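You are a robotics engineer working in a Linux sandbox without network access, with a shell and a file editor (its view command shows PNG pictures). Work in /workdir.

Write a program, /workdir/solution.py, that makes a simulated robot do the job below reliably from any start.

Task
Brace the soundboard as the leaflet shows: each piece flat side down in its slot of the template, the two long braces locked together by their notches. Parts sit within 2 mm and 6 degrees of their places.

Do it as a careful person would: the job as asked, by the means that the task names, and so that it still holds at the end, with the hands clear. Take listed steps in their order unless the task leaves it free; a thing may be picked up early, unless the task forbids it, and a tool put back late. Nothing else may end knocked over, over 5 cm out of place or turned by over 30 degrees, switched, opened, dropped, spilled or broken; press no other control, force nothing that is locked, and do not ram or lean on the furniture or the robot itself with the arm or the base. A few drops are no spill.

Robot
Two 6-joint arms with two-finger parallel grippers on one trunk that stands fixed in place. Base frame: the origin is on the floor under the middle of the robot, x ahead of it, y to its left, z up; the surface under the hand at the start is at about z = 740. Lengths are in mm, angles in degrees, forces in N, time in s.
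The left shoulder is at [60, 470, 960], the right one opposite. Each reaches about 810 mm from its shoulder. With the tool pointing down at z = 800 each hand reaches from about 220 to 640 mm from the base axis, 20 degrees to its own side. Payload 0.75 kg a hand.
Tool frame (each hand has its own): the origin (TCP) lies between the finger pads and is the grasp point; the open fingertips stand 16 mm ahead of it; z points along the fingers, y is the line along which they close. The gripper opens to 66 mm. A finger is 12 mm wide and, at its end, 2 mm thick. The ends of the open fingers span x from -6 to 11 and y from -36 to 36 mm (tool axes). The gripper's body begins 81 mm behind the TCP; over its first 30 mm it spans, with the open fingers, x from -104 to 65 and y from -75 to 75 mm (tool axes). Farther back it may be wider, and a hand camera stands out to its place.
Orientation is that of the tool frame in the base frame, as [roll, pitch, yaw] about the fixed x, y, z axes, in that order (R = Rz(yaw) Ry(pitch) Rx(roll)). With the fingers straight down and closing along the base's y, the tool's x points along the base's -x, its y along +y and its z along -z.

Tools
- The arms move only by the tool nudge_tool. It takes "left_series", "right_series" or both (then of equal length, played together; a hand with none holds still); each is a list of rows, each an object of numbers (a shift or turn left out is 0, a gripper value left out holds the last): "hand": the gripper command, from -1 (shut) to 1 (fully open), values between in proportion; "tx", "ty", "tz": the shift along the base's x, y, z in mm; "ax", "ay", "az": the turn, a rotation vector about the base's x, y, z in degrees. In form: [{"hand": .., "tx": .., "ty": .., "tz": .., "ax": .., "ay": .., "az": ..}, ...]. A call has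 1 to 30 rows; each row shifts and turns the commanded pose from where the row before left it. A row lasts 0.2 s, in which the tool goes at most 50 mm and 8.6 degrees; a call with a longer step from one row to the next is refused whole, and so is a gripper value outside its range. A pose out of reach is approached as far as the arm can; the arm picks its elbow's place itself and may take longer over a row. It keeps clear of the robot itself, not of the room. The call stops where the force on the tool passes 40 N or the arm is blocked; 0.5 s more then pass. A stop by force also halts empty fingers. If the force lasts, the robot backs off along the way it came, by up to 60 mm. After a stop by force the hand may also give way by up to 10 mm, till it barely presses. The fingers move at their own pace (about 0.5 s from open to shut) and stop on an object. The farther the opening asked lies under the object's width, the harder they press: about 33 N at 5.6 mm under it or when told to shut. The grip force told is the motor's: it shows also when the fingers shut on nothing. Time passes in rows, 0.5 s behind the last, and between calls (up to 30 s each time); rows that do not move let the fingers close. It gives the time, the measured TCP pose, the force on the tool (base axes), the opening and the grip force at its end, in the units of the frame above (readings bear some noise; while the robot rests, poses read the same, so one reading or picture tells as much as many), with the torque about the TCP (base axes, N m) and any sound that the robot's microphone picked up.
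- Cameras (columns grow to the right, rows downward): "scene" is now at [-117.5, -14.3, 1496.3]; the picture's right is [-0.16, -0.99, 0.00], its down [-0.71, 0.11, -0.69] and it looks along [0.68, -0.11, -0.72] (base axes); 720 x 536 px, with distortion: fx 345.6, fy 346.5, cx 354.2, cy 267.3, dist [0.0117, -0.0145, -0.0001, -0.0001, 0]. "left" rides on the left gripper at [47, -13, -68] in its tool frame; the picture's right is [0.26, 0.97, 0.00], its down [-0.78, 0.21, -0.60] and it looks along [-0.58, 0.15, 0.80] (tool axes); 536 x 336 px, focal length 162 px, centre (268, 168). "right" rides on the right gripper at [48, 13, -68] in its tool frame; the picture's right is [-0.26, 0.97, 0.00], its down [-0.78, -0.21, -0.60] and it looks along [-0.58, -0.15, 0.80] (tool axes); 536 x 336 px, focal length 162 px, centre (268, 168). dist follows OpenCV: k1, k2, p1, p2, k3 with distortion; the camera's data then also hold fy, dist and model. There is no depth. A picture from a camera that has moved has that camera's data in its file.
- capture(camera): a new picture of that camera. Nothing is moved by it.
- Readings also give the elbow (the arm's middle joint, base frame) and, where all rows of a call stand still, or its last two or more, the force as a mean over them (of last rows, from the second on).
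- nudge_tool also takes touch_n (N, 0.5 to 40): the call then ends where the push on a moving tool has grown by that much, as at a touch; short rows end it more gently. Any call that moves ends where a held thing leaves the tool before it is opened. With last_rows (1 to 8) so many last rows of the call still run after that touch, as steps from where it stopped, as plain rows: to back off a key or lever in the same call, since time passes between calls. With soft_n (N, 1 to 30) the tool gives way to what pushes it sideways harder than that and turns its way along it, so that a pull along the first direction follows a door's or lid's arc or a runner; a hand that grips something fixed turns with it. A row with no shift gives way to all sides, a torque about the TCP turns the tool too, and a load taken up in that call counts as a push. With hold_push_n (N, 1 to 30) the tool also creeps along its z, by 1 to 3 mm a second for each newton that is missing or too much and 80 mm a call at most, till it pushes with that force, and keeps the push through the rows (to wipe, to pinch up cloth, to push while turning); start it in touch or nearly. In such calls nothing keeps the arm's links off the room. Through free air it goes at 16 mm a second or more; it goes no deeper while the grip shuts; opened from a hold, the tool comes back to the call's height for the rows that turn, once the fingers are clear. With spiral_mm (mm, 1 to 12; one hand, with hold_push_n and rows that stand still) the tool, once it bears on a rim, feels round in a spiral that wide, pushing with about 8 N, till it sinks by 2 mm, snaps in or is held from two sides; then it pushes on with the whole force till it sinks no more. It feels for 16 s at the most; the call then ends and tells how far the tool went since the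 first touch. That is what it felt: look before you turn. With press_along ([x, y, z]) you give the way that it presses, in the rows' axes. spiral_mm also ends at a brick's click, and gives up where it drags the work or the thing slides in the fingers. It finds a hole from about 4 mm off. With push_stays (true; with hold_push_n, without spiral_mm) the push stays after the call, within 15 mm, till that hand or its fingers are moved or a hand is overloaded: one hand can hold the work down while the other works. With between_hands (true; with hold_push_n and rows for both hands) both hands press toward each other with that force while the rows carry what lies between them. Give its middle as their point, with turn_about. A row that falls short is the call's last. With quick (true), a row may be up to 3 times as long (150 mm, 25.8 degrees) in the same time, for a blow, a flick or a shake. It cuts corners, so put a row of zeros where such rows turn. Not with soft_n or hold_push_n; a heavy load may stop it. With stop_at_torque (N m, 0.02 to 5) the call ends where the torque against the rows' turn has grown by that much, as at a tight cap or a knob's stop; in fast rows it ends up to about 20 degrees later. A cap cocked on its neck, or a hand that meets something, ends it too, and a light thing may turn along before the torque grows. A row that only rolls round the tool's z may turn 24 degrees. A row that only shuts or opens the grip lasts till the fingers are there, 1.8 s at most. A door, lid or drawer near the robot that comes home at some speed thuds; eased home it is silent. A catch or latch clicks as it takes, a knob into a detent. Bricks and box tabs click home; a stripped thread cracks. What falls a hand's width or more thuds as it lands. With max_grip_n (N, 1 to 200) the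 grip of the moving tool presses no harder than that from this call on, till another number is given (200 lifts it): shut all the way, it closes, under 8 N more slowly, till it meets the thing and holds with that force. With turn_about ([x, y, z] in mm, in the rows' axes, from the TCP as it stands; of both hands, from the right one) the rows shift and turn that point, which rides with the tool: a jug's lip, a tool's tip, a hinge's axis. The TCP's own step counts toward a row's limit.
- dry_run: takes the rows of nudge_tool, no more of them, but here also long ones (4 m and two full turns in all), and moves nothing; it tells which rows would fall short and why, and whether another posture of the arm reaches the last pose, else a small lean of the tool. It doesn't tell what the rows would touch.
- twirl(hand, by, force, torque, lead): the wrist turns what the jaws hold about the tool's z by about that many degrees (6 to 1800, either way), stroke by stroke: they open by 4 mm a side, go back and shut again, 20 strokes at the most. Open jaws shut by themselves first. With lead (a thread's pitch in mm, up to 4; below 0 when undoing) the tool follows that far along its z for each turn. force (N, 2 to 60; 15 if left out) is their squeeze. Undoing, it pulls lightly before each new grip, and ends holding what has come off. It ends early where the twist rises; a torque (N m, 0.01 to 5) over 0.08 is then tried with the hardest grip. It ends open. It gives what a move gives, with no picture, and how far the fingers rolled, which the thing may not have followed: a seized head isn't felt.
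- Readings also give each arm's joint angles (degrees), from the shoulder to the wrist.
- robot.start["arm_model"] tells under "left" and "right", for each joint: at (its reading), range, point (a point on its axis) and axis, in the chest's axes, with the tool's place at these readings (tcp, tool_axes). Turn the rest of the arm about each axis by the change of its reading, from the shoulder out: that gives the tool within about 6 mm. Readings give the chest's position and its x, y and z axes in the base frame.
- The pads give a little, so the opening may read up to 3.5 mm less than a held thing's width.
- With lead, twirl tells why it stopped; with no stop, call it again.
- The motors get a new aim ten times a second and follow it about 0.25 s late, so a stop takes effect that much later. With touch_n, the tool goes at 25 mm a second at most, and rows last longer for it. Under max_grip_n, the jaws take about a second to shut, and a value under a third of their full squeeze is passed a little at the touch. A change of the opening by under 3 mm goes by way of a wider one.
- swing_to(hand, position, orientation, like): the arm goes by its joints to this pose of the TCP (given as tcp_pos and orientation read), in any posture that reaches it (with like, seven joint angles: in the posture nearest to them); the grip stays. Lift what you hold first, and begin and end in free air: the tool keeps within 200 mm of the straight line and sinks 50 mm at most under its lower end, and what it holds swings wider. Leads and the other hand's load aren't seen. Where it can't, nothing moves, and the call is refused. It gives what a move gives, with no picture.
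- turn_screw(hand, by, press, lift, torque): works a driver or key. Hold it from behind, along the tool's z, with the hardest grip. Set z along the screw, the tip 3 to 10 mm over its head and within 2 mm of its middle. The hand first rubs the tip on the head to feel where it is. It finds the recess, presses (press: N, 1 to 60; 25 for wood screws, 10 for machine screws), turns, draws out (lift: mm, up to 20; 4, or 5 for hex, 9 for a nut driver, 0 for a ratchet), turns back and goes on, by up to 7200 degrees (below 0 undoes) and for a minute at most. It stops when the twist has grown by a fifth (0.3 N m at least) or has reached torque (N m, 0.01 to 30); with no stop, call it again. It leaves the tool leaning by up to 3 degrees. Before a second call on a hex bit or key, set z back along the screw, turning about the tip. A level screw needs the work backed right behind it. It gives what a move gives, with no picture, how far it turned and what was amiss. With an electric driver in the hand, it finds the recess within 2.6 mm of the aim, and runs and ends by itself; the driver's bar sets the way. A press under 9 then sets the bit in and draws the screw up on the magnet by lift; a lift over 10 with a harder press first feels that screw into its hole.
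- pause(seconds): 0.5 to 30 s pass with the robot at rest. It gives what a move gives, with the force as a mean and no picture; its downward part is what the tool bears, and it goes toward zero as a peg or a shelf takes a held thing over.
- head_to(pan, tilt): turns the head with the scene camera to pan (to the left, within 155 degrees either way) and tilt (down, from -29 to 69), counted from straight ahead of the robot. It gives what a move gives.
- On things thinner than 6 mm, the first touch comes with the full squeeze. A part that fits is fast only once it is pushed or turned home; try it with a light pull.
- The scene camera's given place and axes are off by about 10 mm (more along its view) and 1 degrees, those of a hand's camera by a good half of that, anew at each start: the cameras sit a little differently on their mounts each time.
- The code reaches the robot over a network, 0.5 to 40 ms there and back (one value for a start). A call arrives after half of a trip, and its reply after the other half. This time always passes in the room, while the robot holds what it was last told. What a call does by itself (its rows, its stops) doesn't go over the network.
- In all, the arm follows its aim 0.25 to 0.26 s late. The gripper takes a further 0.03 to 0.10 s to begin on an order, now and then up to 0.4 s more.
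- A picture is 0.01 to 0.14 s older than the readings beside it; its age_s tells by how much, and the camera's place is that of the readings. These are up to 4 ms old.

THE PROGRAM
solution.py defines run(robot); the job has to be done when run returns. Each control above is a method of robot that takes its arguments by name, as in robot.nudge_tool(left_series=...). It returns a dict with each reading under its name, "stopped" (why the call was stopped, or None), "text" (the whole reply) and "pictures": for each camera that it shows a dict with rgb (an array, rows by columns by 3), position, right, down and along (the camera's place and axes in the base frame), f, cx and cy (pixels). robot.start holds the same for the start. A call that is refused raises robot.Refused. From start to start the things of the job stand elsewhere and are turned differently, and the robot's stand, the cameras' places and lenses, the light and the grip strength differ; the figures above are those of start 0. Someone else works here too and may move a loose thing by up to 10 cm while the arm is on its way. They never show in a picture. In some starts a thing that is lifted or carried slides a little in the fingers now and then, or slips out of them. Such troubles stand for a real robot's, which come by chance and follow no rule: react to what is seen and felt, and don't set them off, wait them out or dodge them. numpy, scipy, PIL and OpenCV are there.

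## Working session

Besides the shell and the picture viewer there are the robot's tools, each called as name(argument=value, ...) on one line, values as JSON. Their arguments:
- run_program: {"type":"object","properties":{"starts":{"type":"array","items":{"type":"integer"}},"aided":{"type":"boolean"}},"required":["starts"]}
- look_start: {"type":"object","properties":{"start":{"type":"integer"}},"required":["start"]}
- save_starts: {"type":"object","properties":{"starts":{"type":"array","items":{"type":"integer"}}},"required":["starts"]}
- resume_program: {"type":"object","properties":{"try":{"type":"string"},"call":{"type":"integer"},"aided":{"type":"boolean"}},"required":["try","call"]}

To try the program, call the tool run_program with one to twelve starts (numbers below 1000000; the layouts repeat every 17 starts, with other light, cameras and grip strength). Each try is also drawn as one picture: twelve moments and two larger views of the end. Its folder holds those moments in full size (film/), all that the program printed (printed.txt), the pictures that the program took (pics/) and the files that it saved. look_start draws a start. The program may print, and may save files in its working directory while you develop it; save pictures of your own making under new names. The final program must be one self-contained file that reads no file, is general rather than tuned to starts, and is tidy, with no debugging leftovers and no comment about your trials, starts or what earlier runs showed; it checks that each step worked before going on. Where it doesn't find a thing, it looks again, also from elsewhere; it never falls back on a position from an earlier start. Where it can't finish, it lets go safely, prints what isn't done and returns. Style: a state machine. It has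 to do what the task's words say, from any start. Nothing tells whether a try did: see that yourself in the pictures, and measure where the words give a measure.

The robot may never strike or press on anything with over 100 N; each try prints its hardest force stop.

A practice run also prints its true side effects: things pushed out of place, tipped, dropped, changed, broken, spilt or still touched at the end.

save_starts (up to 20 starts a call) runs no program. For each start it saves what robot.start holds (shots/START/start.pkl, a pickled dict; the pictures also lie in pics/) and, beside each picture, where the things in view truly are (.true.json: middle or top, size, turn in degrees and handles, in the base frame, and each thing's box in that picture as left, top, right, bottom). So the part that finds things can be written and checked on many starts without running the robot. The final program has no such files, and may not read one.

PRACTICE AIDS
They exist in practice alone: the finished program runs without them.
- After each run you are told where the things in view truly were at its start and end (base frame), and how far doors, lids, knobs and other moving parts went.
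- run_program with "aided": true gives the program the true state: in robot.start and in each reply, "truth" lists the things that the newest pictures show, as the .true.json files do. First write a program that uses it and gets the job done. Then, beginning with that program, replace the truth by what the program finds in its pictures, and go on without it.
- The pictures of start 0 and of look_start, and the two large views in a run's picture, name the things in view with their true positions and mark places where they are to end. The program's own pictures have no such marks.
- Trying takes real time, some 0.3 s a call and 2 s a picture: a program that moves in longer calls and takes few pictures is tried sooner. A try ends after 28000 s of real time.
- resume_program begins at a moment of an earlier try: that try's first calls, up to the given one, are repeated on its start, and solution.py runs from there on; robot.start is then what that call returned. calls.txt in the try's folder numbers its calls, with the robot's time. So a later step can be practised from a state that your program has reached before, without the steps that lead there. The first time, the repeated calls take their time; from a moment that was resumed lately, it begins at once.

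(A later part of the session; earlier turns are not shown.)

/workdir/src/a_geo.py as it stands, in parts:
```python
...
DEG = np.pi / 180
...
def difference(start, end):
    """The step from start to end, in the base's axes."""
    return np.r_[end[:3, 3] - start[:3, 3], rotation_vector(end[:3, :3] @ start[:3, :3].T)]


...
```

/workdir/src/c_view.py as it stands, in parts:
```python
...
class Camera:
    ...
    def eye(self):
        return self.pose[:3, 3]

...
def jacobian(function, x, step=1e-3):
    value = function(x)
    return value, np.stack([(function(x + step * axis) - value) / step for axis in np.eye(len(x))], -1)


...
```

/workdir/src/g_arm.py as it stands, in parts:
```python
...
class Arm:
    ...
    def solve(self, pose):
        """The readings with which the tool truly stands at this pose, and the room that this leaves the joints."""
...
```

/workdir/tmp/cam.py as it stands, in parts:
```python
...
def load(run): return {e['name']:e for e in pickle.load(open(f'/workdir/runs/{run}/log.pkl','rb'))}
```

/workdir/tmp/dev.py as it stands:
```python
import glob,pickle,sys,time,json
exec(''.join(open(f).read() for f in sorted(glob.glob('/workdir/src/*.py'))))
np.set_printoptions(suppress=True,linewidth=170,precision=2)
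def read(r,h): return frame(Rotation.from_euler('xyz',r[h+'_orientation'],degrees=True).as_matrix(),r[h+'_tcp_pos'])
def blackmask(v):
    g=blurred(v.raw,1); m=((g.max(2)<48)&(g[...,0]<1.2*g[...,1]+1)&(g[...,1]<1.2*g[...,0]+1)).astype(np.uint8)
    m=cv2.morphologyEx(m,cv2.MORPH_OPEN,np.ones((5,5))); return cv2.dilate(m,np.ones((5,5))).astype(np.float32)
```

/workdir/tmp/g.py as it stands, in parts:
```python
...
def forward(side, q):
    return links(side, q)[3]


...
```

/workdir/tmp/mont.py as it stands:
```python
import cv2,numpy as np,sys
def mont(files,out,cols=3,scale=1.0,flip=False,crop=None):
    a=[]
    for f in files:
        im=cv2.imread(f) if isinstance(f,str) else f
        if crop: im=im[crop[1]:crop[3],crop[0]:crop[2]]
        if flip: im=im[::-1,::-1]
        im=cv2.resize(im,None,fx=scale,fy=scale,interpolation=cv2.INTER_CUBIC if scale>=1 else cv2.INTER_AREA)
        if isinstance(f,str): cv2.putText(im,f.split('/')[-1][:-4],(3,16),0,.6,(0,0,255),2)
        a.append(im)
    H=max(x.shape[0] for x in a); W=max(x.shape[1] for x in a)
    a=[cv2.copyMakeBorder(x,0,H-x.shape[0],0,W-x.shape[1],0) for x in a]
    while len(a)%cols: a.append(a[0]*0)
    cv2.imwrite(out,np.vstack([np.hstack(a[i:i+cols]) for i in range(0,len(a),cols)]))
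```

run_program(starts=[0])

```text
start 0: the program ran to its end; ended at 314 s after 129 calls; force stops 0; side effects: none; picture: runs/010_start0/film.png
truly, at the start (base frame, mm): notched long brace middle [539.0, 185.0, 748.0], turned -7.0 degrees; lapped long brace middle [576.0, 250.0, 748.0], turned 177.0 degrees; thick cross bar middle [444.0, -362.0, 748.0], turned -4.0 degrees; long tone bar middle [509.0, 359.0, 746.0], turned -13.0 degrees; short tone bar middle [390.0, 303.0, 746.0], turned 2.0 degrees; finger brace middle [667.0, -399.0, 745.0], turned 130.0 degrees; finger brace middle [588.0, -372.0, 745.0], turned -75.0 degrees; finger brace middle [525.0, -488.0, 745.0], turned -170.0 degrees; finger brace middle [630.0, -508.0, 745.0], turned 44.0 degrees; bridge plate middle [452.0, -444.0, 748.0], turned -99.0 degrees; flat neck brace middle [381.0, -496.0, 757.0], turned -16.0 degrees; ribbed rest middle [390.0, -466.0, 747.0], turned -106.0 degrees
truly, at the end (base frame, mm): notched long brace middle [539.0, 185.0, 748.0], turned -7.0 degrees; lapped long brace middle [576.0, 250.0, 748.0], turned 177.0 degrees; thick cross bar middle [366.0, -377.0, 748.0], turned -4.0 degrees; long tone bar middle [487.0, 18.0, 761.0], turned -16.0 degrees; short tone bar middle [516.0, 62.0, 761.0], turned -16.0 degrees; finger brace middle [667.0, -399.0, 745.0], turned 130.0 degrees; finger brace middle [588.0, -372.0, 745.0], turned -75.0 degrees; finger brace middle [525.0, -488.0, 745.0], turned -170.0 degrees; finger brace middle [630.0, -508.0, 745.0], turned 44.0 degrees; bridge plate middle [452.0, -444.0, 748.0], turned -99.0 degrees; flat neck brace middle [381.0, -496.0, 757.0], turned -16.0 degrees; ribbed rest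 middle [390.0, -466.0, 747.0], turned -106.0 degrees; silver pickup middle [378.0, 718.0, 751.0], turned -90.0 degrees
]
(0, -2, -8) [-0.52  3.18  1.13  0.42  0.26  0.  ] [-9.8, 14.3, 29.4] [0.14, 0.12, -0.05]
(0, 0, -2) [-0.7   3.08  1.1   0.68  0.58 -0.  ] [-6.1, 7.2, 14.8] [0.33, 0.29, 0.01]
short tone bar left 0 0 10 short tone bar 0
  fit001 short tone bar [-1.25 -1.8  -0.   -0.07 -0.06  0.17] sd [1.92 1.14 0.68 0.52 0.29 0.27] hits [145] [150] strain 1 [0]
  fit002 short tone bar [-0.01  0.13 -0.03 -0.1  -0.17 -0.08] sd [1.51 0.79 0.64 0.38 0.28 0.19] hits [145, 144] [150, 144] strain 1 [0, 0]
  fit003 short tone bar [-1.53  0.13  0.73 -0.7   0.5   0.07] sd [1.43 0.3  1.03 0.95 1.15 0.25] hits [54] [54] strain 1 [1]
  fit004 short tone bar [-2.66  0.29 -0.53 -1.18  0.66  0.14] sd [0.21 0.23 0.15 0.76 0.13 0.16] hits [54, 117] [54, 119] strain 4 [1, 1]
  touch    [  1.29  -1.27   2.87 -11.45  -0.68   0.21] F [-4.2  3.6  4.8] open 7.1
  along    [ -1.11  -0.07   1.44 -11.25  -0.38   0.17] F [12.2 -8.9 -1.9] open 7.1
  across   [ -0.94   0.09   1.58 -11.36  -0.76   0.  ] F [ 12.  -14.3  -0.6] open 7.1
  level    [-0.51  0.93  0.17  0.23  0.15 -0.07] F [-2.1  2.1  8.9] open 7.1
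  relax    [-0.58  0.8   0.27  0.23  0.15 -0.07] F [-4.2  3.2 -1.3] open 7.1
  fit005 short tone bar [-0.67  0.34 -0.16 -0.24 -0.22  0.  ] sd [0.22 0.12 0.18 0.5  0.16 0.09] hits [138, 106] [138, 106] strain 2 [1, 1]
long tone bar left 12 180 10 long tone bar 0
  fit006 long tone bar [ 1.82  2.55  0.38  0.25  0.09 -0.46] sd [1.64 1.17 0.58 0.48 0.27 0.28] hits [206] [206] strain 2 [0]
  fit007 long tone bar [ 0.21  0.05  0.09  0.14  0.22 -0.08] sd [1.35 0.84 0.54 0.43 0.25 0.19] hits [206, 174] [206, 174] strain 2 [0, 0]
  fit008 long tone bar [ 0.25 -0.16  0.67  0.46  0.21 -0.06] sd [1.43 0.3  1.05 0.94 1.   0.22] hits [53] [53] strain 1 [1]
  fit009 long tone bar [-0.36 -0.05  0.31  0.95 -0.28 -0.06] sd [0.22 0.23 0.17 0.73 0.09 0.11] hits [55, 177] [55, 178] strain 2 [1, 1]
  touch    [-2.09  1.9   2.44 11.33  0.61  0.25] F [-5.   4.3  4.6] open 6.7
  along    [ 0.93  0.48  1.5  11.51  0.09  0.17] F [10.7 -8.9 -0.8] open 6.7
  across   [ 0.73 -0.67  1.37 11.22  0.66 -0.16] F [ 3.1 -7.9 -3.6] open 6.7
  level    [ 0.75 -0.81 -0.91 -0.47 -0.37 -0.21] F [-7.8 10.3 10.2] open 6.7
  relax    [-0.02 -0.16 -0.85 -0.46 -0.17 -0.21] F [-1.8  3.3 -0.3] open 6.7
  fit010 long tone bar [-0.25  0.4  -0.22  0.86  0.17 -0.3 ] sd [0.21 0.16 0.18 0.61 0.1  0.07] hits [180, 158] [180, 158] strain 3 [1, 1]
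thick cross bar right 0 180 0 thick cross bar 0
TROUBLE the thick cross bar doesn't show where it should be
```

```bash
cd /workdir/runs/010_start0; head -14 printed.txt; ls; cd /workdir/tmp; python - <<'EOF'
from mont import mont
mont([f'../runs/010_start0/fit{i:03d}.jpg' for i in (2,4,5,9)],'v.png',cols=1)
from dev import *
C=pickle.load(open('../runs/010_start0/calls.pkl','rb'))
X=[];Y=[]
for c in C:
    if 'aim' in c and c['aim'] is not None:
        s=c['side']; q=c['q']; P=forward(s,q)
        J=jacobian(lambda a:difference(P,forward(s,a)),q)[1]  # mm/deg, deg/deg
        w=np.r_[np.array(c['reading'][s+'_contact_force'])/1000/DEG,c['reading'][s+'_ft_torque']]
        X.append(np.r_[c['aim']-q,q]); Y.append(-J.T@w)
X=np.array(X);Y=np.array(Y)
for j in range(6):
    A=np.c_[X[:,j],np.ones(len(X))]; k=np.linalg.lstsq(A,Y[:,j],rcond=None)[0]
    print(j,k,np.std(Y[:,j]-A@k),np.std(Y[:,j]),np.percentile(X[:,j],[10,50,90]))
EOF
```

```text
['lapped long brace', 'notched long brace', 'long tone bar', 'thick cross bar', 'short tone bar', 'flat neck brace', 'finger brace', 'finger brace', 'finger brace', 'finger brace', 'bridge plate']
left 6 [ 7.93 -5.03  2.78  1.1   0.13 -0.04 -1.07 -0.98  2.6  -1.62 -3.83 -2.    0.05 -0.02 -0.75]
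right 7 [ 3.9  -6.07 -0.06 -1.47 -0.42  0.37  2.65  0.62 -2.92 -1.34 -0.26  1.68 -0.28  0.38  0.07]
(0, 0, -1) [-0.98  3.35  1.21  0.6   0.52  0.1 ] [-9.0, 10.2, 9.4] [0.03, 0.1, 0.04]
(0, 0, -2) [-0.67  3.12  1.11  0.52  0.46 -0.01] [-6.6, 7.0, 12.8] [0.2, 0.12, 0.02]
(0, 0, -4) [-0.67  3.12  1.11  0.52  0.46 -0.01] [-5.0, 7.2, 18.2] [0.2, 0.2, 0.08]
(0, 0, -8) [-0.56  3.26  1.21  0.66  0.44 -0.09] [-6.1, 7.6, 29.1] [0.14, 0.14, 0.05]
(2, 0, -8) [-0.5   3.25  1.13  0.35  0.2  -0.1 ] [-4.9, 3.5, 30.0] [0.35, 0.41, -0.03]
(-2, 0, -8) [-0.6   3.35  1.23  0.34  0.2   0.  ] [-3.1, 8.2, 27.2] [0.21, -0.02, -0.1]
(0, 2, -8) [-0.54  3.27  1.22  0.37  0.34 -0.01] [-4.8, 2.8, 27.0] [0.08, 0.06, 0.09]
(0, -2, -8) [-0.52  3.18  1.13  0.42  0.26  0.  ] [-9.8, 14.3, 29.4] [0.14, 0.12, -0.05]
(0, 0, -2) [-0.7   3.08  1.1   0.68  0.58 -0.  ] [-6.1, 7.2, 14.8] [0.33, 0.29, 0.01]
short tone bar left 0 0 10 short tone bar 0
  fit001 short tone bar [-1.25 -1.8  -0.   -0.07 -0.06  0.17] sd [1.92 1.14 0.68 0.52 0.29 0.27] hits [145] [150] strain 1 [0]
calls.pkl
calls.txt
film
film.png
fit001.jpg
fit002.jpg
fit003.jpg
fit004.jpg
fit005.jpg
fit006.jpg
fit007.jpg
fit008.jpg
fit009.jpg
fit010.jpg
log.pkl
pics
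printed.txt
solution.py
0 [ 1.24 -0.03] 0.2872330142526244 0.5240217613476158 [-0.28  0.14  0.36]
1 [2.7  3.12] 1.979043782170395 3.583190303205871 [-1.98 -0.56  0.28]
2 [3.61 1.94] 1.2309756557029163 2.075547227634389 [-1.02 -0.28  0.12]
3 [ 0.34 -0.  ] 0.17437414634621953 0.19299553179468593 [-0.3   0.02  0.31]
4 [1.75 0.01] 1.2110697463548723 1.3916461061293213 [-0.54 -0.04  0.41]
5 [ 0.1  -0.01] 0.047232919758645166 0.05807492711730916 [-0.31 -0.05  0.45]
```

View /workdir/tmp/v.png

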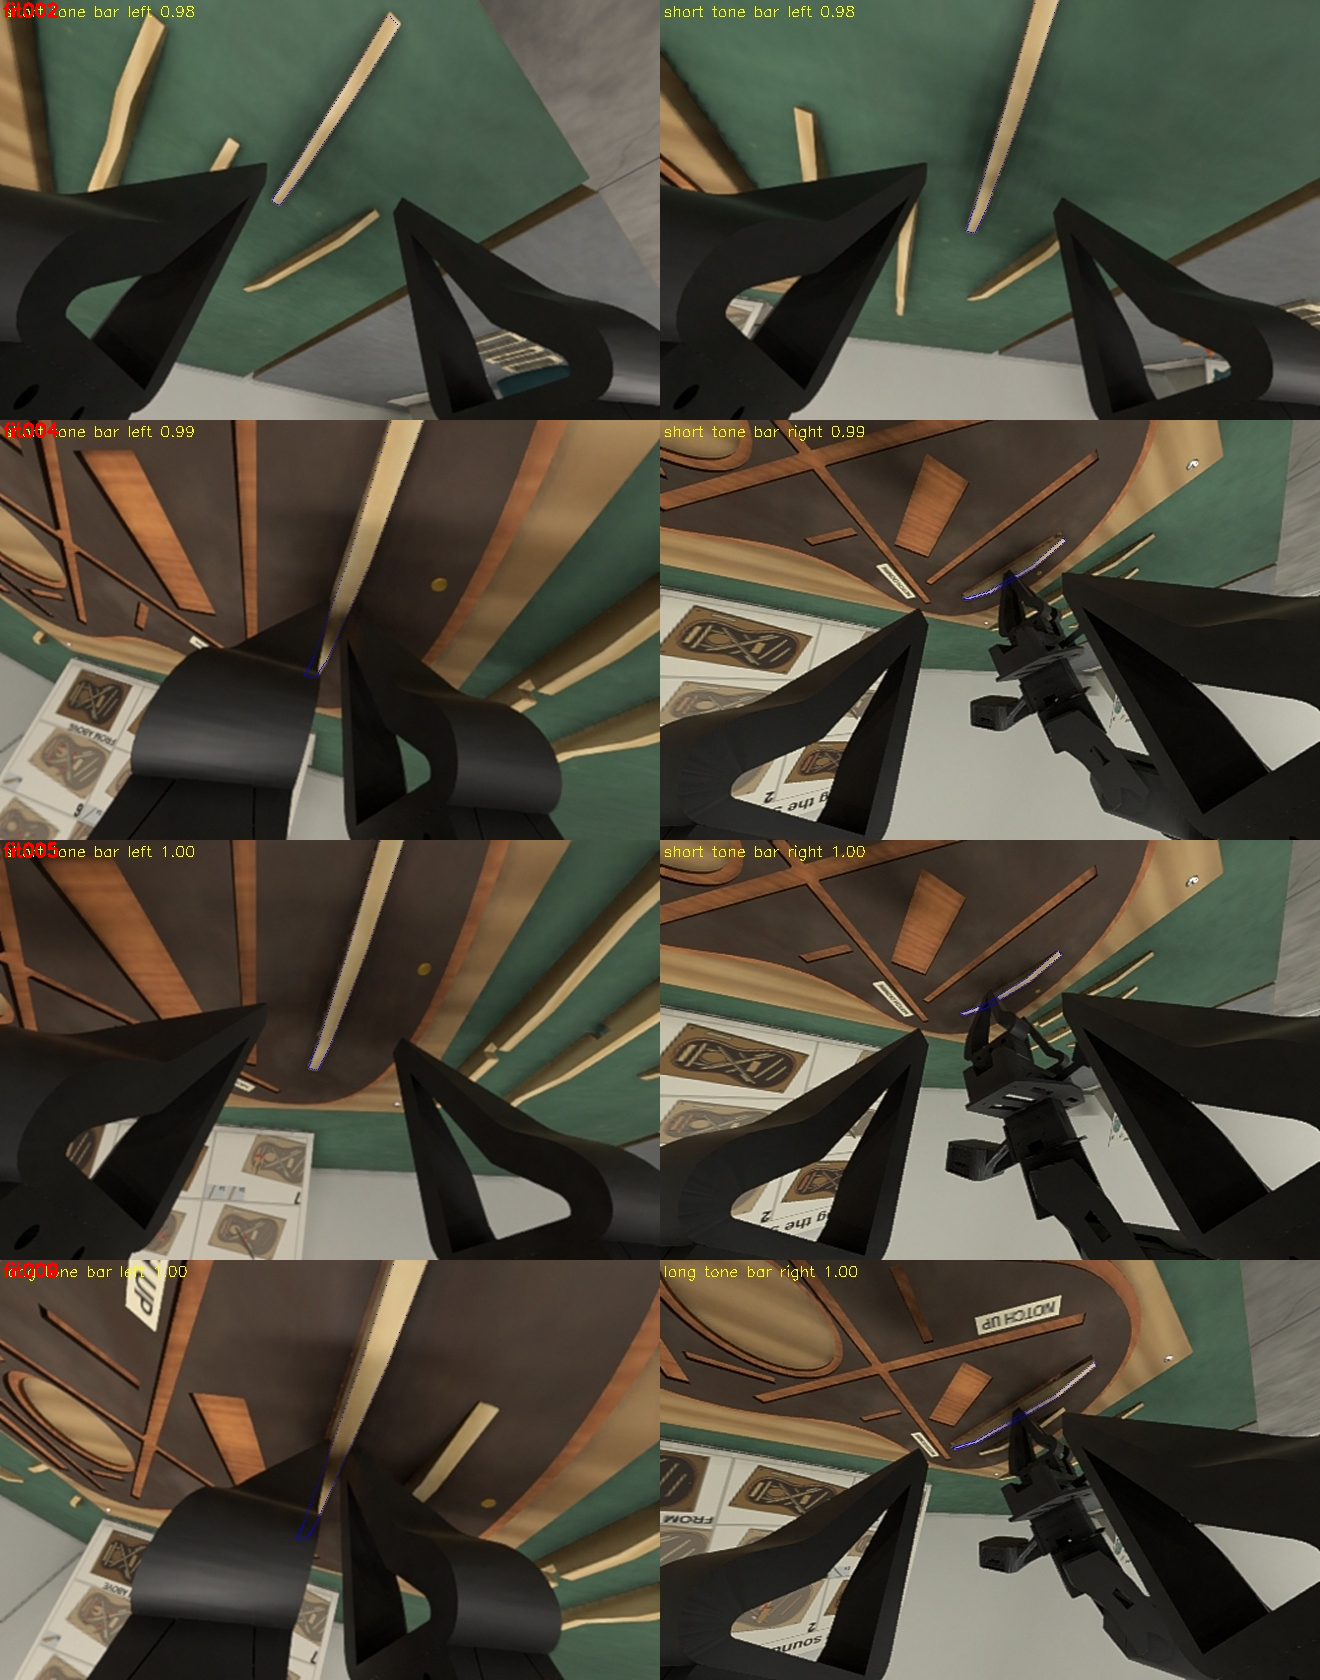

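```bash
cd /workdir/tmp; python - <<'EOF'
from dev import *
C=pickle.load(open('../runs/010_start0/calls.pkl','rb'))
R=[]
for i,c in enumerate(C):
    if 'aim' in c and c['aim'] is not None and c['side']=='left':
        s=c['side']; q=c['q']; P=forward(s,q)
        J=jacobian(lambda a:difference(P,forward(s,a)),q)[1]
        w=np.r_[np.array(c['reading'][s+'_contact_force'])/1000/DEG,c['reading'][s+'_ft_torque']]
        R.append((i,c['aim']-q,-J.T@w,P[2,3]))
for i,d,t,z in R:
    if z<790: print(i,d,t,round(z,1))
EOF
grep -n "hardest\|force" ../runs/010_start0/calls.txt | head -5; sed -n 20,24p ../runs/010_start0/calls.txt | cut -c1-300
```

```text
25 [ 0.18 -0.45 -0.34  0.13 -0.08 -0.6 ] [ 0.09  2.37  0.81 -0.04 -0.16 -0.06] 775.2
26 [ 0.34  0.07 -0.93  0.18 -0.99 -0.58] [ 0.42  2.39 -2.35  0.06 -2.5  -0.05] 775.2
27 [ 0.36  0.37 -0.75  0.13 -0.82 -0.23] [ 0.12  4.8  -0.1   0.05 -1.75 -0.02] 775.1
28 [ 0.36  0.99 -0.06  0.01 -0.69 -0.03] [ 0.86  7.79  1.72  0.13 -1.45 -0.09] 775.1
29 [ 0.33  2.21  0.71  0.11 -0.6  -0.05] [ 0.57 13.47  4.48  0.04 -1.27 -0.05] 775.2
30 [-0.41  2.25  0.27 -0.33 -0.55  0.02] [-0.58 14.3   5.76 -0.28 -0.82  0.01] 775.1
31 [ 1.12  2.63  0.13  0.6   0.71 -0.05] [ 1.78 12.83  4.63  0.63 -0.88  0.12] 775.2
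32 [-0.36  2.55  0.3  -0.44  0.48  0.01] [-0.69 13.25  5.55 -0.36 -0.36 -0.09] 775.2
33 [ 1.09  2.19 -0.32  0.44 -0.69 -0.09] [ 1.56 12.28  1.93  0.44 -2.66  0.05] 775.1
34 [ 0.34  0.25 -0.5   0.17 -1.15 -0.08] [ 0.38  5.69  0.33  0.1  -1.88 -0.02] 775.1
39 [ 0.3  -0.33 -0.21  0.03  0.1  -0.18] [ 0.38  0.63  0.78  0.11  0.25 -0.02] 786.8
41 [-0.21 -0.22 -0.03 -0.58 -0.54  1.  ] [-0.3   1.12  0.95 -0.02  0.23  0.03] 778.1
42 [-0.25 -0.31  0.12 -0.17 -0.53  0.57] [0.17 0.6  0.46 0.09 0.03 0.02] 777.1
43 [ 0.02 -0.35 -0.09 -0.32 -0.02  0.73] [-0.27  1.09  0.69 -0.03  0.09  0.  ] 760.4
44 [ 0.36 -1.55 -0.6   0.05 -0.22 -0.05] [ 0.22 -1.42 -1.2  -0.04 -0.3  -0.02] 765.2
45 [ 0.3  -0.31  0.2   0.09 -0.23 -0.3 ] [ 0.12  0.94  1.08  0.01  0.4  -0.07] 762.4
46 [-0.05 -0.25 -0.06 -0.09  0.07  0.04] [-0.26  0.99  0.87 -0.02  0.32  0.  ] 760.7
47 [ 0.16 -0.97 -0.34 -0.3  -0.26  0.25] [ 0.22 -0.26 -0.19  0.01 -0.   -0.03] 760.1
49 [ 0.09 -1.42 -0.69 -0.05  0.1  -0.19] [-0.06 -1.49 -0.63 -0.06  0.06 -0.02] 775.7
50 [ 0.27 -0.36 -0.75 -0.18  0.31  0.08] [ 0.49  1.48  1.16  0.01  0.41 -0.07] 782.5
52 [ 0.22 -0.32 -1.73 -0.2   0.37  0.27] [-0.18 -1.2  -2.93  0.11 -2.17  0.04] 780.3
53 [-0.13 -0.74 -0.93  0.04 -0.17 -0.13] [-0.15 -0.35 -2.51 -0.04 -2.13 -0.06] 781.8
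54 [-0.08 -1.88 -0.2  -0.2  -0.1   0.04] [-0.21  1.01  2.6  -0.17  1.91 -0.02] 781.4
55 [ 0.25 -2.2  -0.06 -0.06  0.05  0.23] [ 0.31  1.04  3.01 -0.01  2.34  0.04] 779.2
56 [ 0.11 -2.29 -0.17  0.04 -0.18  0.01] [ 0.77  0.34  2.93  0.08  2.49 -0.02] 780.5
57 [ 0.1  -2.24 -1.01  0.05  0.03 -0.06] [-0.2  -2.23 -1.55  0.05 -0.45 -0.  ] 782.3
58 [ 0.1  -0.14 -0.48 -0.08  0.15 -0.17] [-0.09  1.89 -0.1  -0.13 -0.9   0.03] 777.4
59 [ 0.51 -1.48  0.36  0.31  0.92 -0.21] [0.84 1.93 4.22 0.12 3.18 0.01] 776.0
60 [-1.3  -1.39  0.27 -0.63  0.92 -0.14] [-1.77  2.97  5.31 -0.81  3.45 -0.01] 776.1
61 [ 0.26  0.36 -0.45  0.15  0.01  0.31] [ 0.05  4.73  1.86  0.05 -0.51  0.06] 774.8
62 [ 0.07 -1.48 -0.59 -0.01  0.07  0.07] [-0.29 -1.63 -1.7  -0.08 -0.93  0.05] 774.9
72 [-0.26 -0.35 -0.12  0.57  0.07 -0.66] [-0.38  1.15  0.74 -0.22  0.11 -0.12] 771.9
73 [-0.23 -1.93 -0.36  0.17  0.11 -0.28] [ 0.34 -1.16  0.01  0.09  0.29 -0.02] 774.2
74 [ 0.18 -1.85 -0.27  0.   -0.2   0.32] [-0.06 -1.3  -0.23  0.01  0.22  0.03] 777.8
75 [-0.03 -0.49 -0.26  0.1  -0.3   0.18] [-0.15  0.59 -0.59  0.04 -0.53  0.05] 760.2
76 [ 0.   -1.57 -0.22  0.02  0.05 -0.18] [ 0.   -0.22  1.96 -0.03  1.12 -0.01] 763.9
77 [ 0.05 -0.33 -0.24 -0.33 -0.1   0.43] [-0.31  0.6  -0.13 -0.11 -0.15 -0.04] 762.6
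78 [ 0.11 -0.36 -0.26  0.47 -0.18 -0.26] [ 0.22  0.64 -0.13  0.08 -0.27  0.04] 761.1
79 [-0.02 -0.99 -0.26 -0.22 -0.    0.23] [ 0.07  0.01  0.82 -0.02  0.46 -0.05] 760.9
81 [-0.07 -1.95 -0.34 -0.09 -0.15  0.03] [-0.16 -1.49 -0.41 -0.07  0.19 -0.04] 773.1
82 [ 0.28 -0.66 -0.71  0.33 -0.34 -0.2 ] [ 0.47 -0.52 -1.79  0.21 -1.4  -0.04] 780.8
84 [ 0.42 -1.48 -0.89 -0.15 -0.16  0.54] [ 0.04 -1.37 -1.37  0.08 -0.7   0.07] 783.7
85 [ 0.35 -1.44 -0.75 -0.09  0.04  0.17] [ 0.14 -0.75 -0.68  0.09 -0.27  0.05] 783.3
86 [-0.08 -0.3  -0.37  0.38 -0.08 -0.5 ] [-0.36  1.64 -0.43 -0.06 -1.03 -0.03] 778.3
87 [ 0.79 -1.53 -0.17  0.21  0.73 -0.05] [ 1.11  1.96  3.86  0.14  2.6  -0.11] 777.5
88 [-0.92 -1.35 -0.39 -0.5   0.97 -0.11] [-1.83 -0.41  1.55 -0.66  1.66 -0.1 ] 777.2
89 [ 0.32 -0.    0.3   0.16 -0.65  0.42] [ 0.76  3.9  -0.2   0.29 -2.25  0.07] 775.2
90 [ 0.13 -1.59 -0.61  0.16 -0.01 -0.05] [ 0.52 -0.92 -1.14  0.12 -0.79  0.06] 775.2
20 76.7 s nudge_tool
21 81.6 s nudge_tool
22 86.8 s nudge_tool
23 86.8 s capture
24 89.8 s nudge_tool
```

```bash
cd /workdir/tmp; cat > t19.py <<'EOF'
from dev import *
C=pickle.load(open('../runs/010_start0/calls.pkl','rb'))
D=[]
for i,c in enumerate(C):
    if 'aim' in c and c['aim'] is not None and c['side']=='left':
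        s=c['side']; q=c['q']; P=forward(s,q)
        J=jacobian(lambda a:difference(P,forward(s,a)),q)[1]; J[:3]/=1000*DEG
        D.append((i,J,c['aim']-q,np.r_[c['reading'][s+'_contact_force'],c['reading'][s+'_ft_torque']],P[2,3]))
for sel,name in ((lambda d:d[4]<790,'low'),(lambda d:25<=d[0]<=34,'press')):
  for lam in (0,0.01,0.03,0.1,0.3,1,3):
    A=[];Y=[]
    for d in filter(sel,D):
        i,J,e,w,z=d
        M=np.linalg.solve(J@J.T+np.diag([0,0,0,lam,lam,lam]),J)
        A.append(np.c_[M*e,M][:3]); Y.append(w[:3])
    A=np.vstack(A);Y=np.concatenate(Y); k=np.linalg.lstsq(np.r_[A,0.3*np.eye(12)],np.r_[Y,np.zeros(12)],rcond=None)[0]
    print(name,lam,k,np.std(Y-A@k).round(2),np.std(Y).round(2))
EOF
python t19.py
```

```text
low 0 [-1.11 -1.94 -1.38  2.29  0.43 -0.4  -2.58 -3.16 -1.21 -0.14  0.02  2.22] 4.15 7.43
low 0.01 [-1.15 -2.04 -1.45  2.57  0.43 -0.48 -1.65 -0.08  1.84 -1.93  3.25  1.18] 4.05 7.43
low 0.03 [-1.21 -2.22 -1.58  3.43  0.42 -0.48  0.08  3.45  5.03 -5.58  7.16 -0.65] 3.83 7.43
low 0.1 [-1.5  -2.58 -2.03  3.94 -0.15  0.34 -4.8   0.32  1.59  0.42  4.2   5.8 ] 3.48 7.43
low 0.3 [-1.62 -2.86 -2.69  0.49 -2.62  0.51 -9.94 -1.84 -0.66  7.74  1.84 13.42] 2.95 7.43
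low 1 [-1.42 -3.05 -3.12 -1.58 -3.22 -0.37 -9.   -2.17 -1.76  9.1   2.05 16.32] 2.53 7.43
low 3 [-1.29 -3.14 -3.35 -2.06 -2.94 -1.   -6.2  -2.46 -2.79  9.25  2.36 16.71] 2.49 7.43
press 0 [-1.32 -2.49 -2.34  1.99  1.18 -0.01 -0.59 -3.51 -0.48 -0.76  3.99  0.51] 2.98 12.03
press 0.01 [-1.37 -2.53 -2.4   1.91  1.19 -0.01 -0.53 -3.47 -0.54 -0.7   4.02  0.51] 2.95 12.03
press 0.03 [-1.47 -2.59 -2.51  1.73  1.21 -0.01 -0.43 -3.41 -0.65 -0.6   4.06  0.49] 2.92 12.03
press 0.1 [-1.66 -2.77 -2.89  1.1   1.06 -0.04 -0.2  -3.18 -0.97 -0.35  4.16  0.43] 2.84 12.03
press 0.3 [-1.75 -3.29 -3.74  0.19 -0.85 -0.2   0.02 -2.42 -1.7  -0.05  3.86  0.25] 2.64 12.03
press 1 [-1.68 -3.92 -3.85 -0.54 -3.26 -0.54  0.04 -2.52 -3.22  0.12  2.29  0.08] 1.84 12.03
press 3 [-1.65 -3.96 -3.68 -0.69 -2.94 -0.62  0.03 -3.49 -3.47  0.15  0.91  0.03] 1.59 12.03
```

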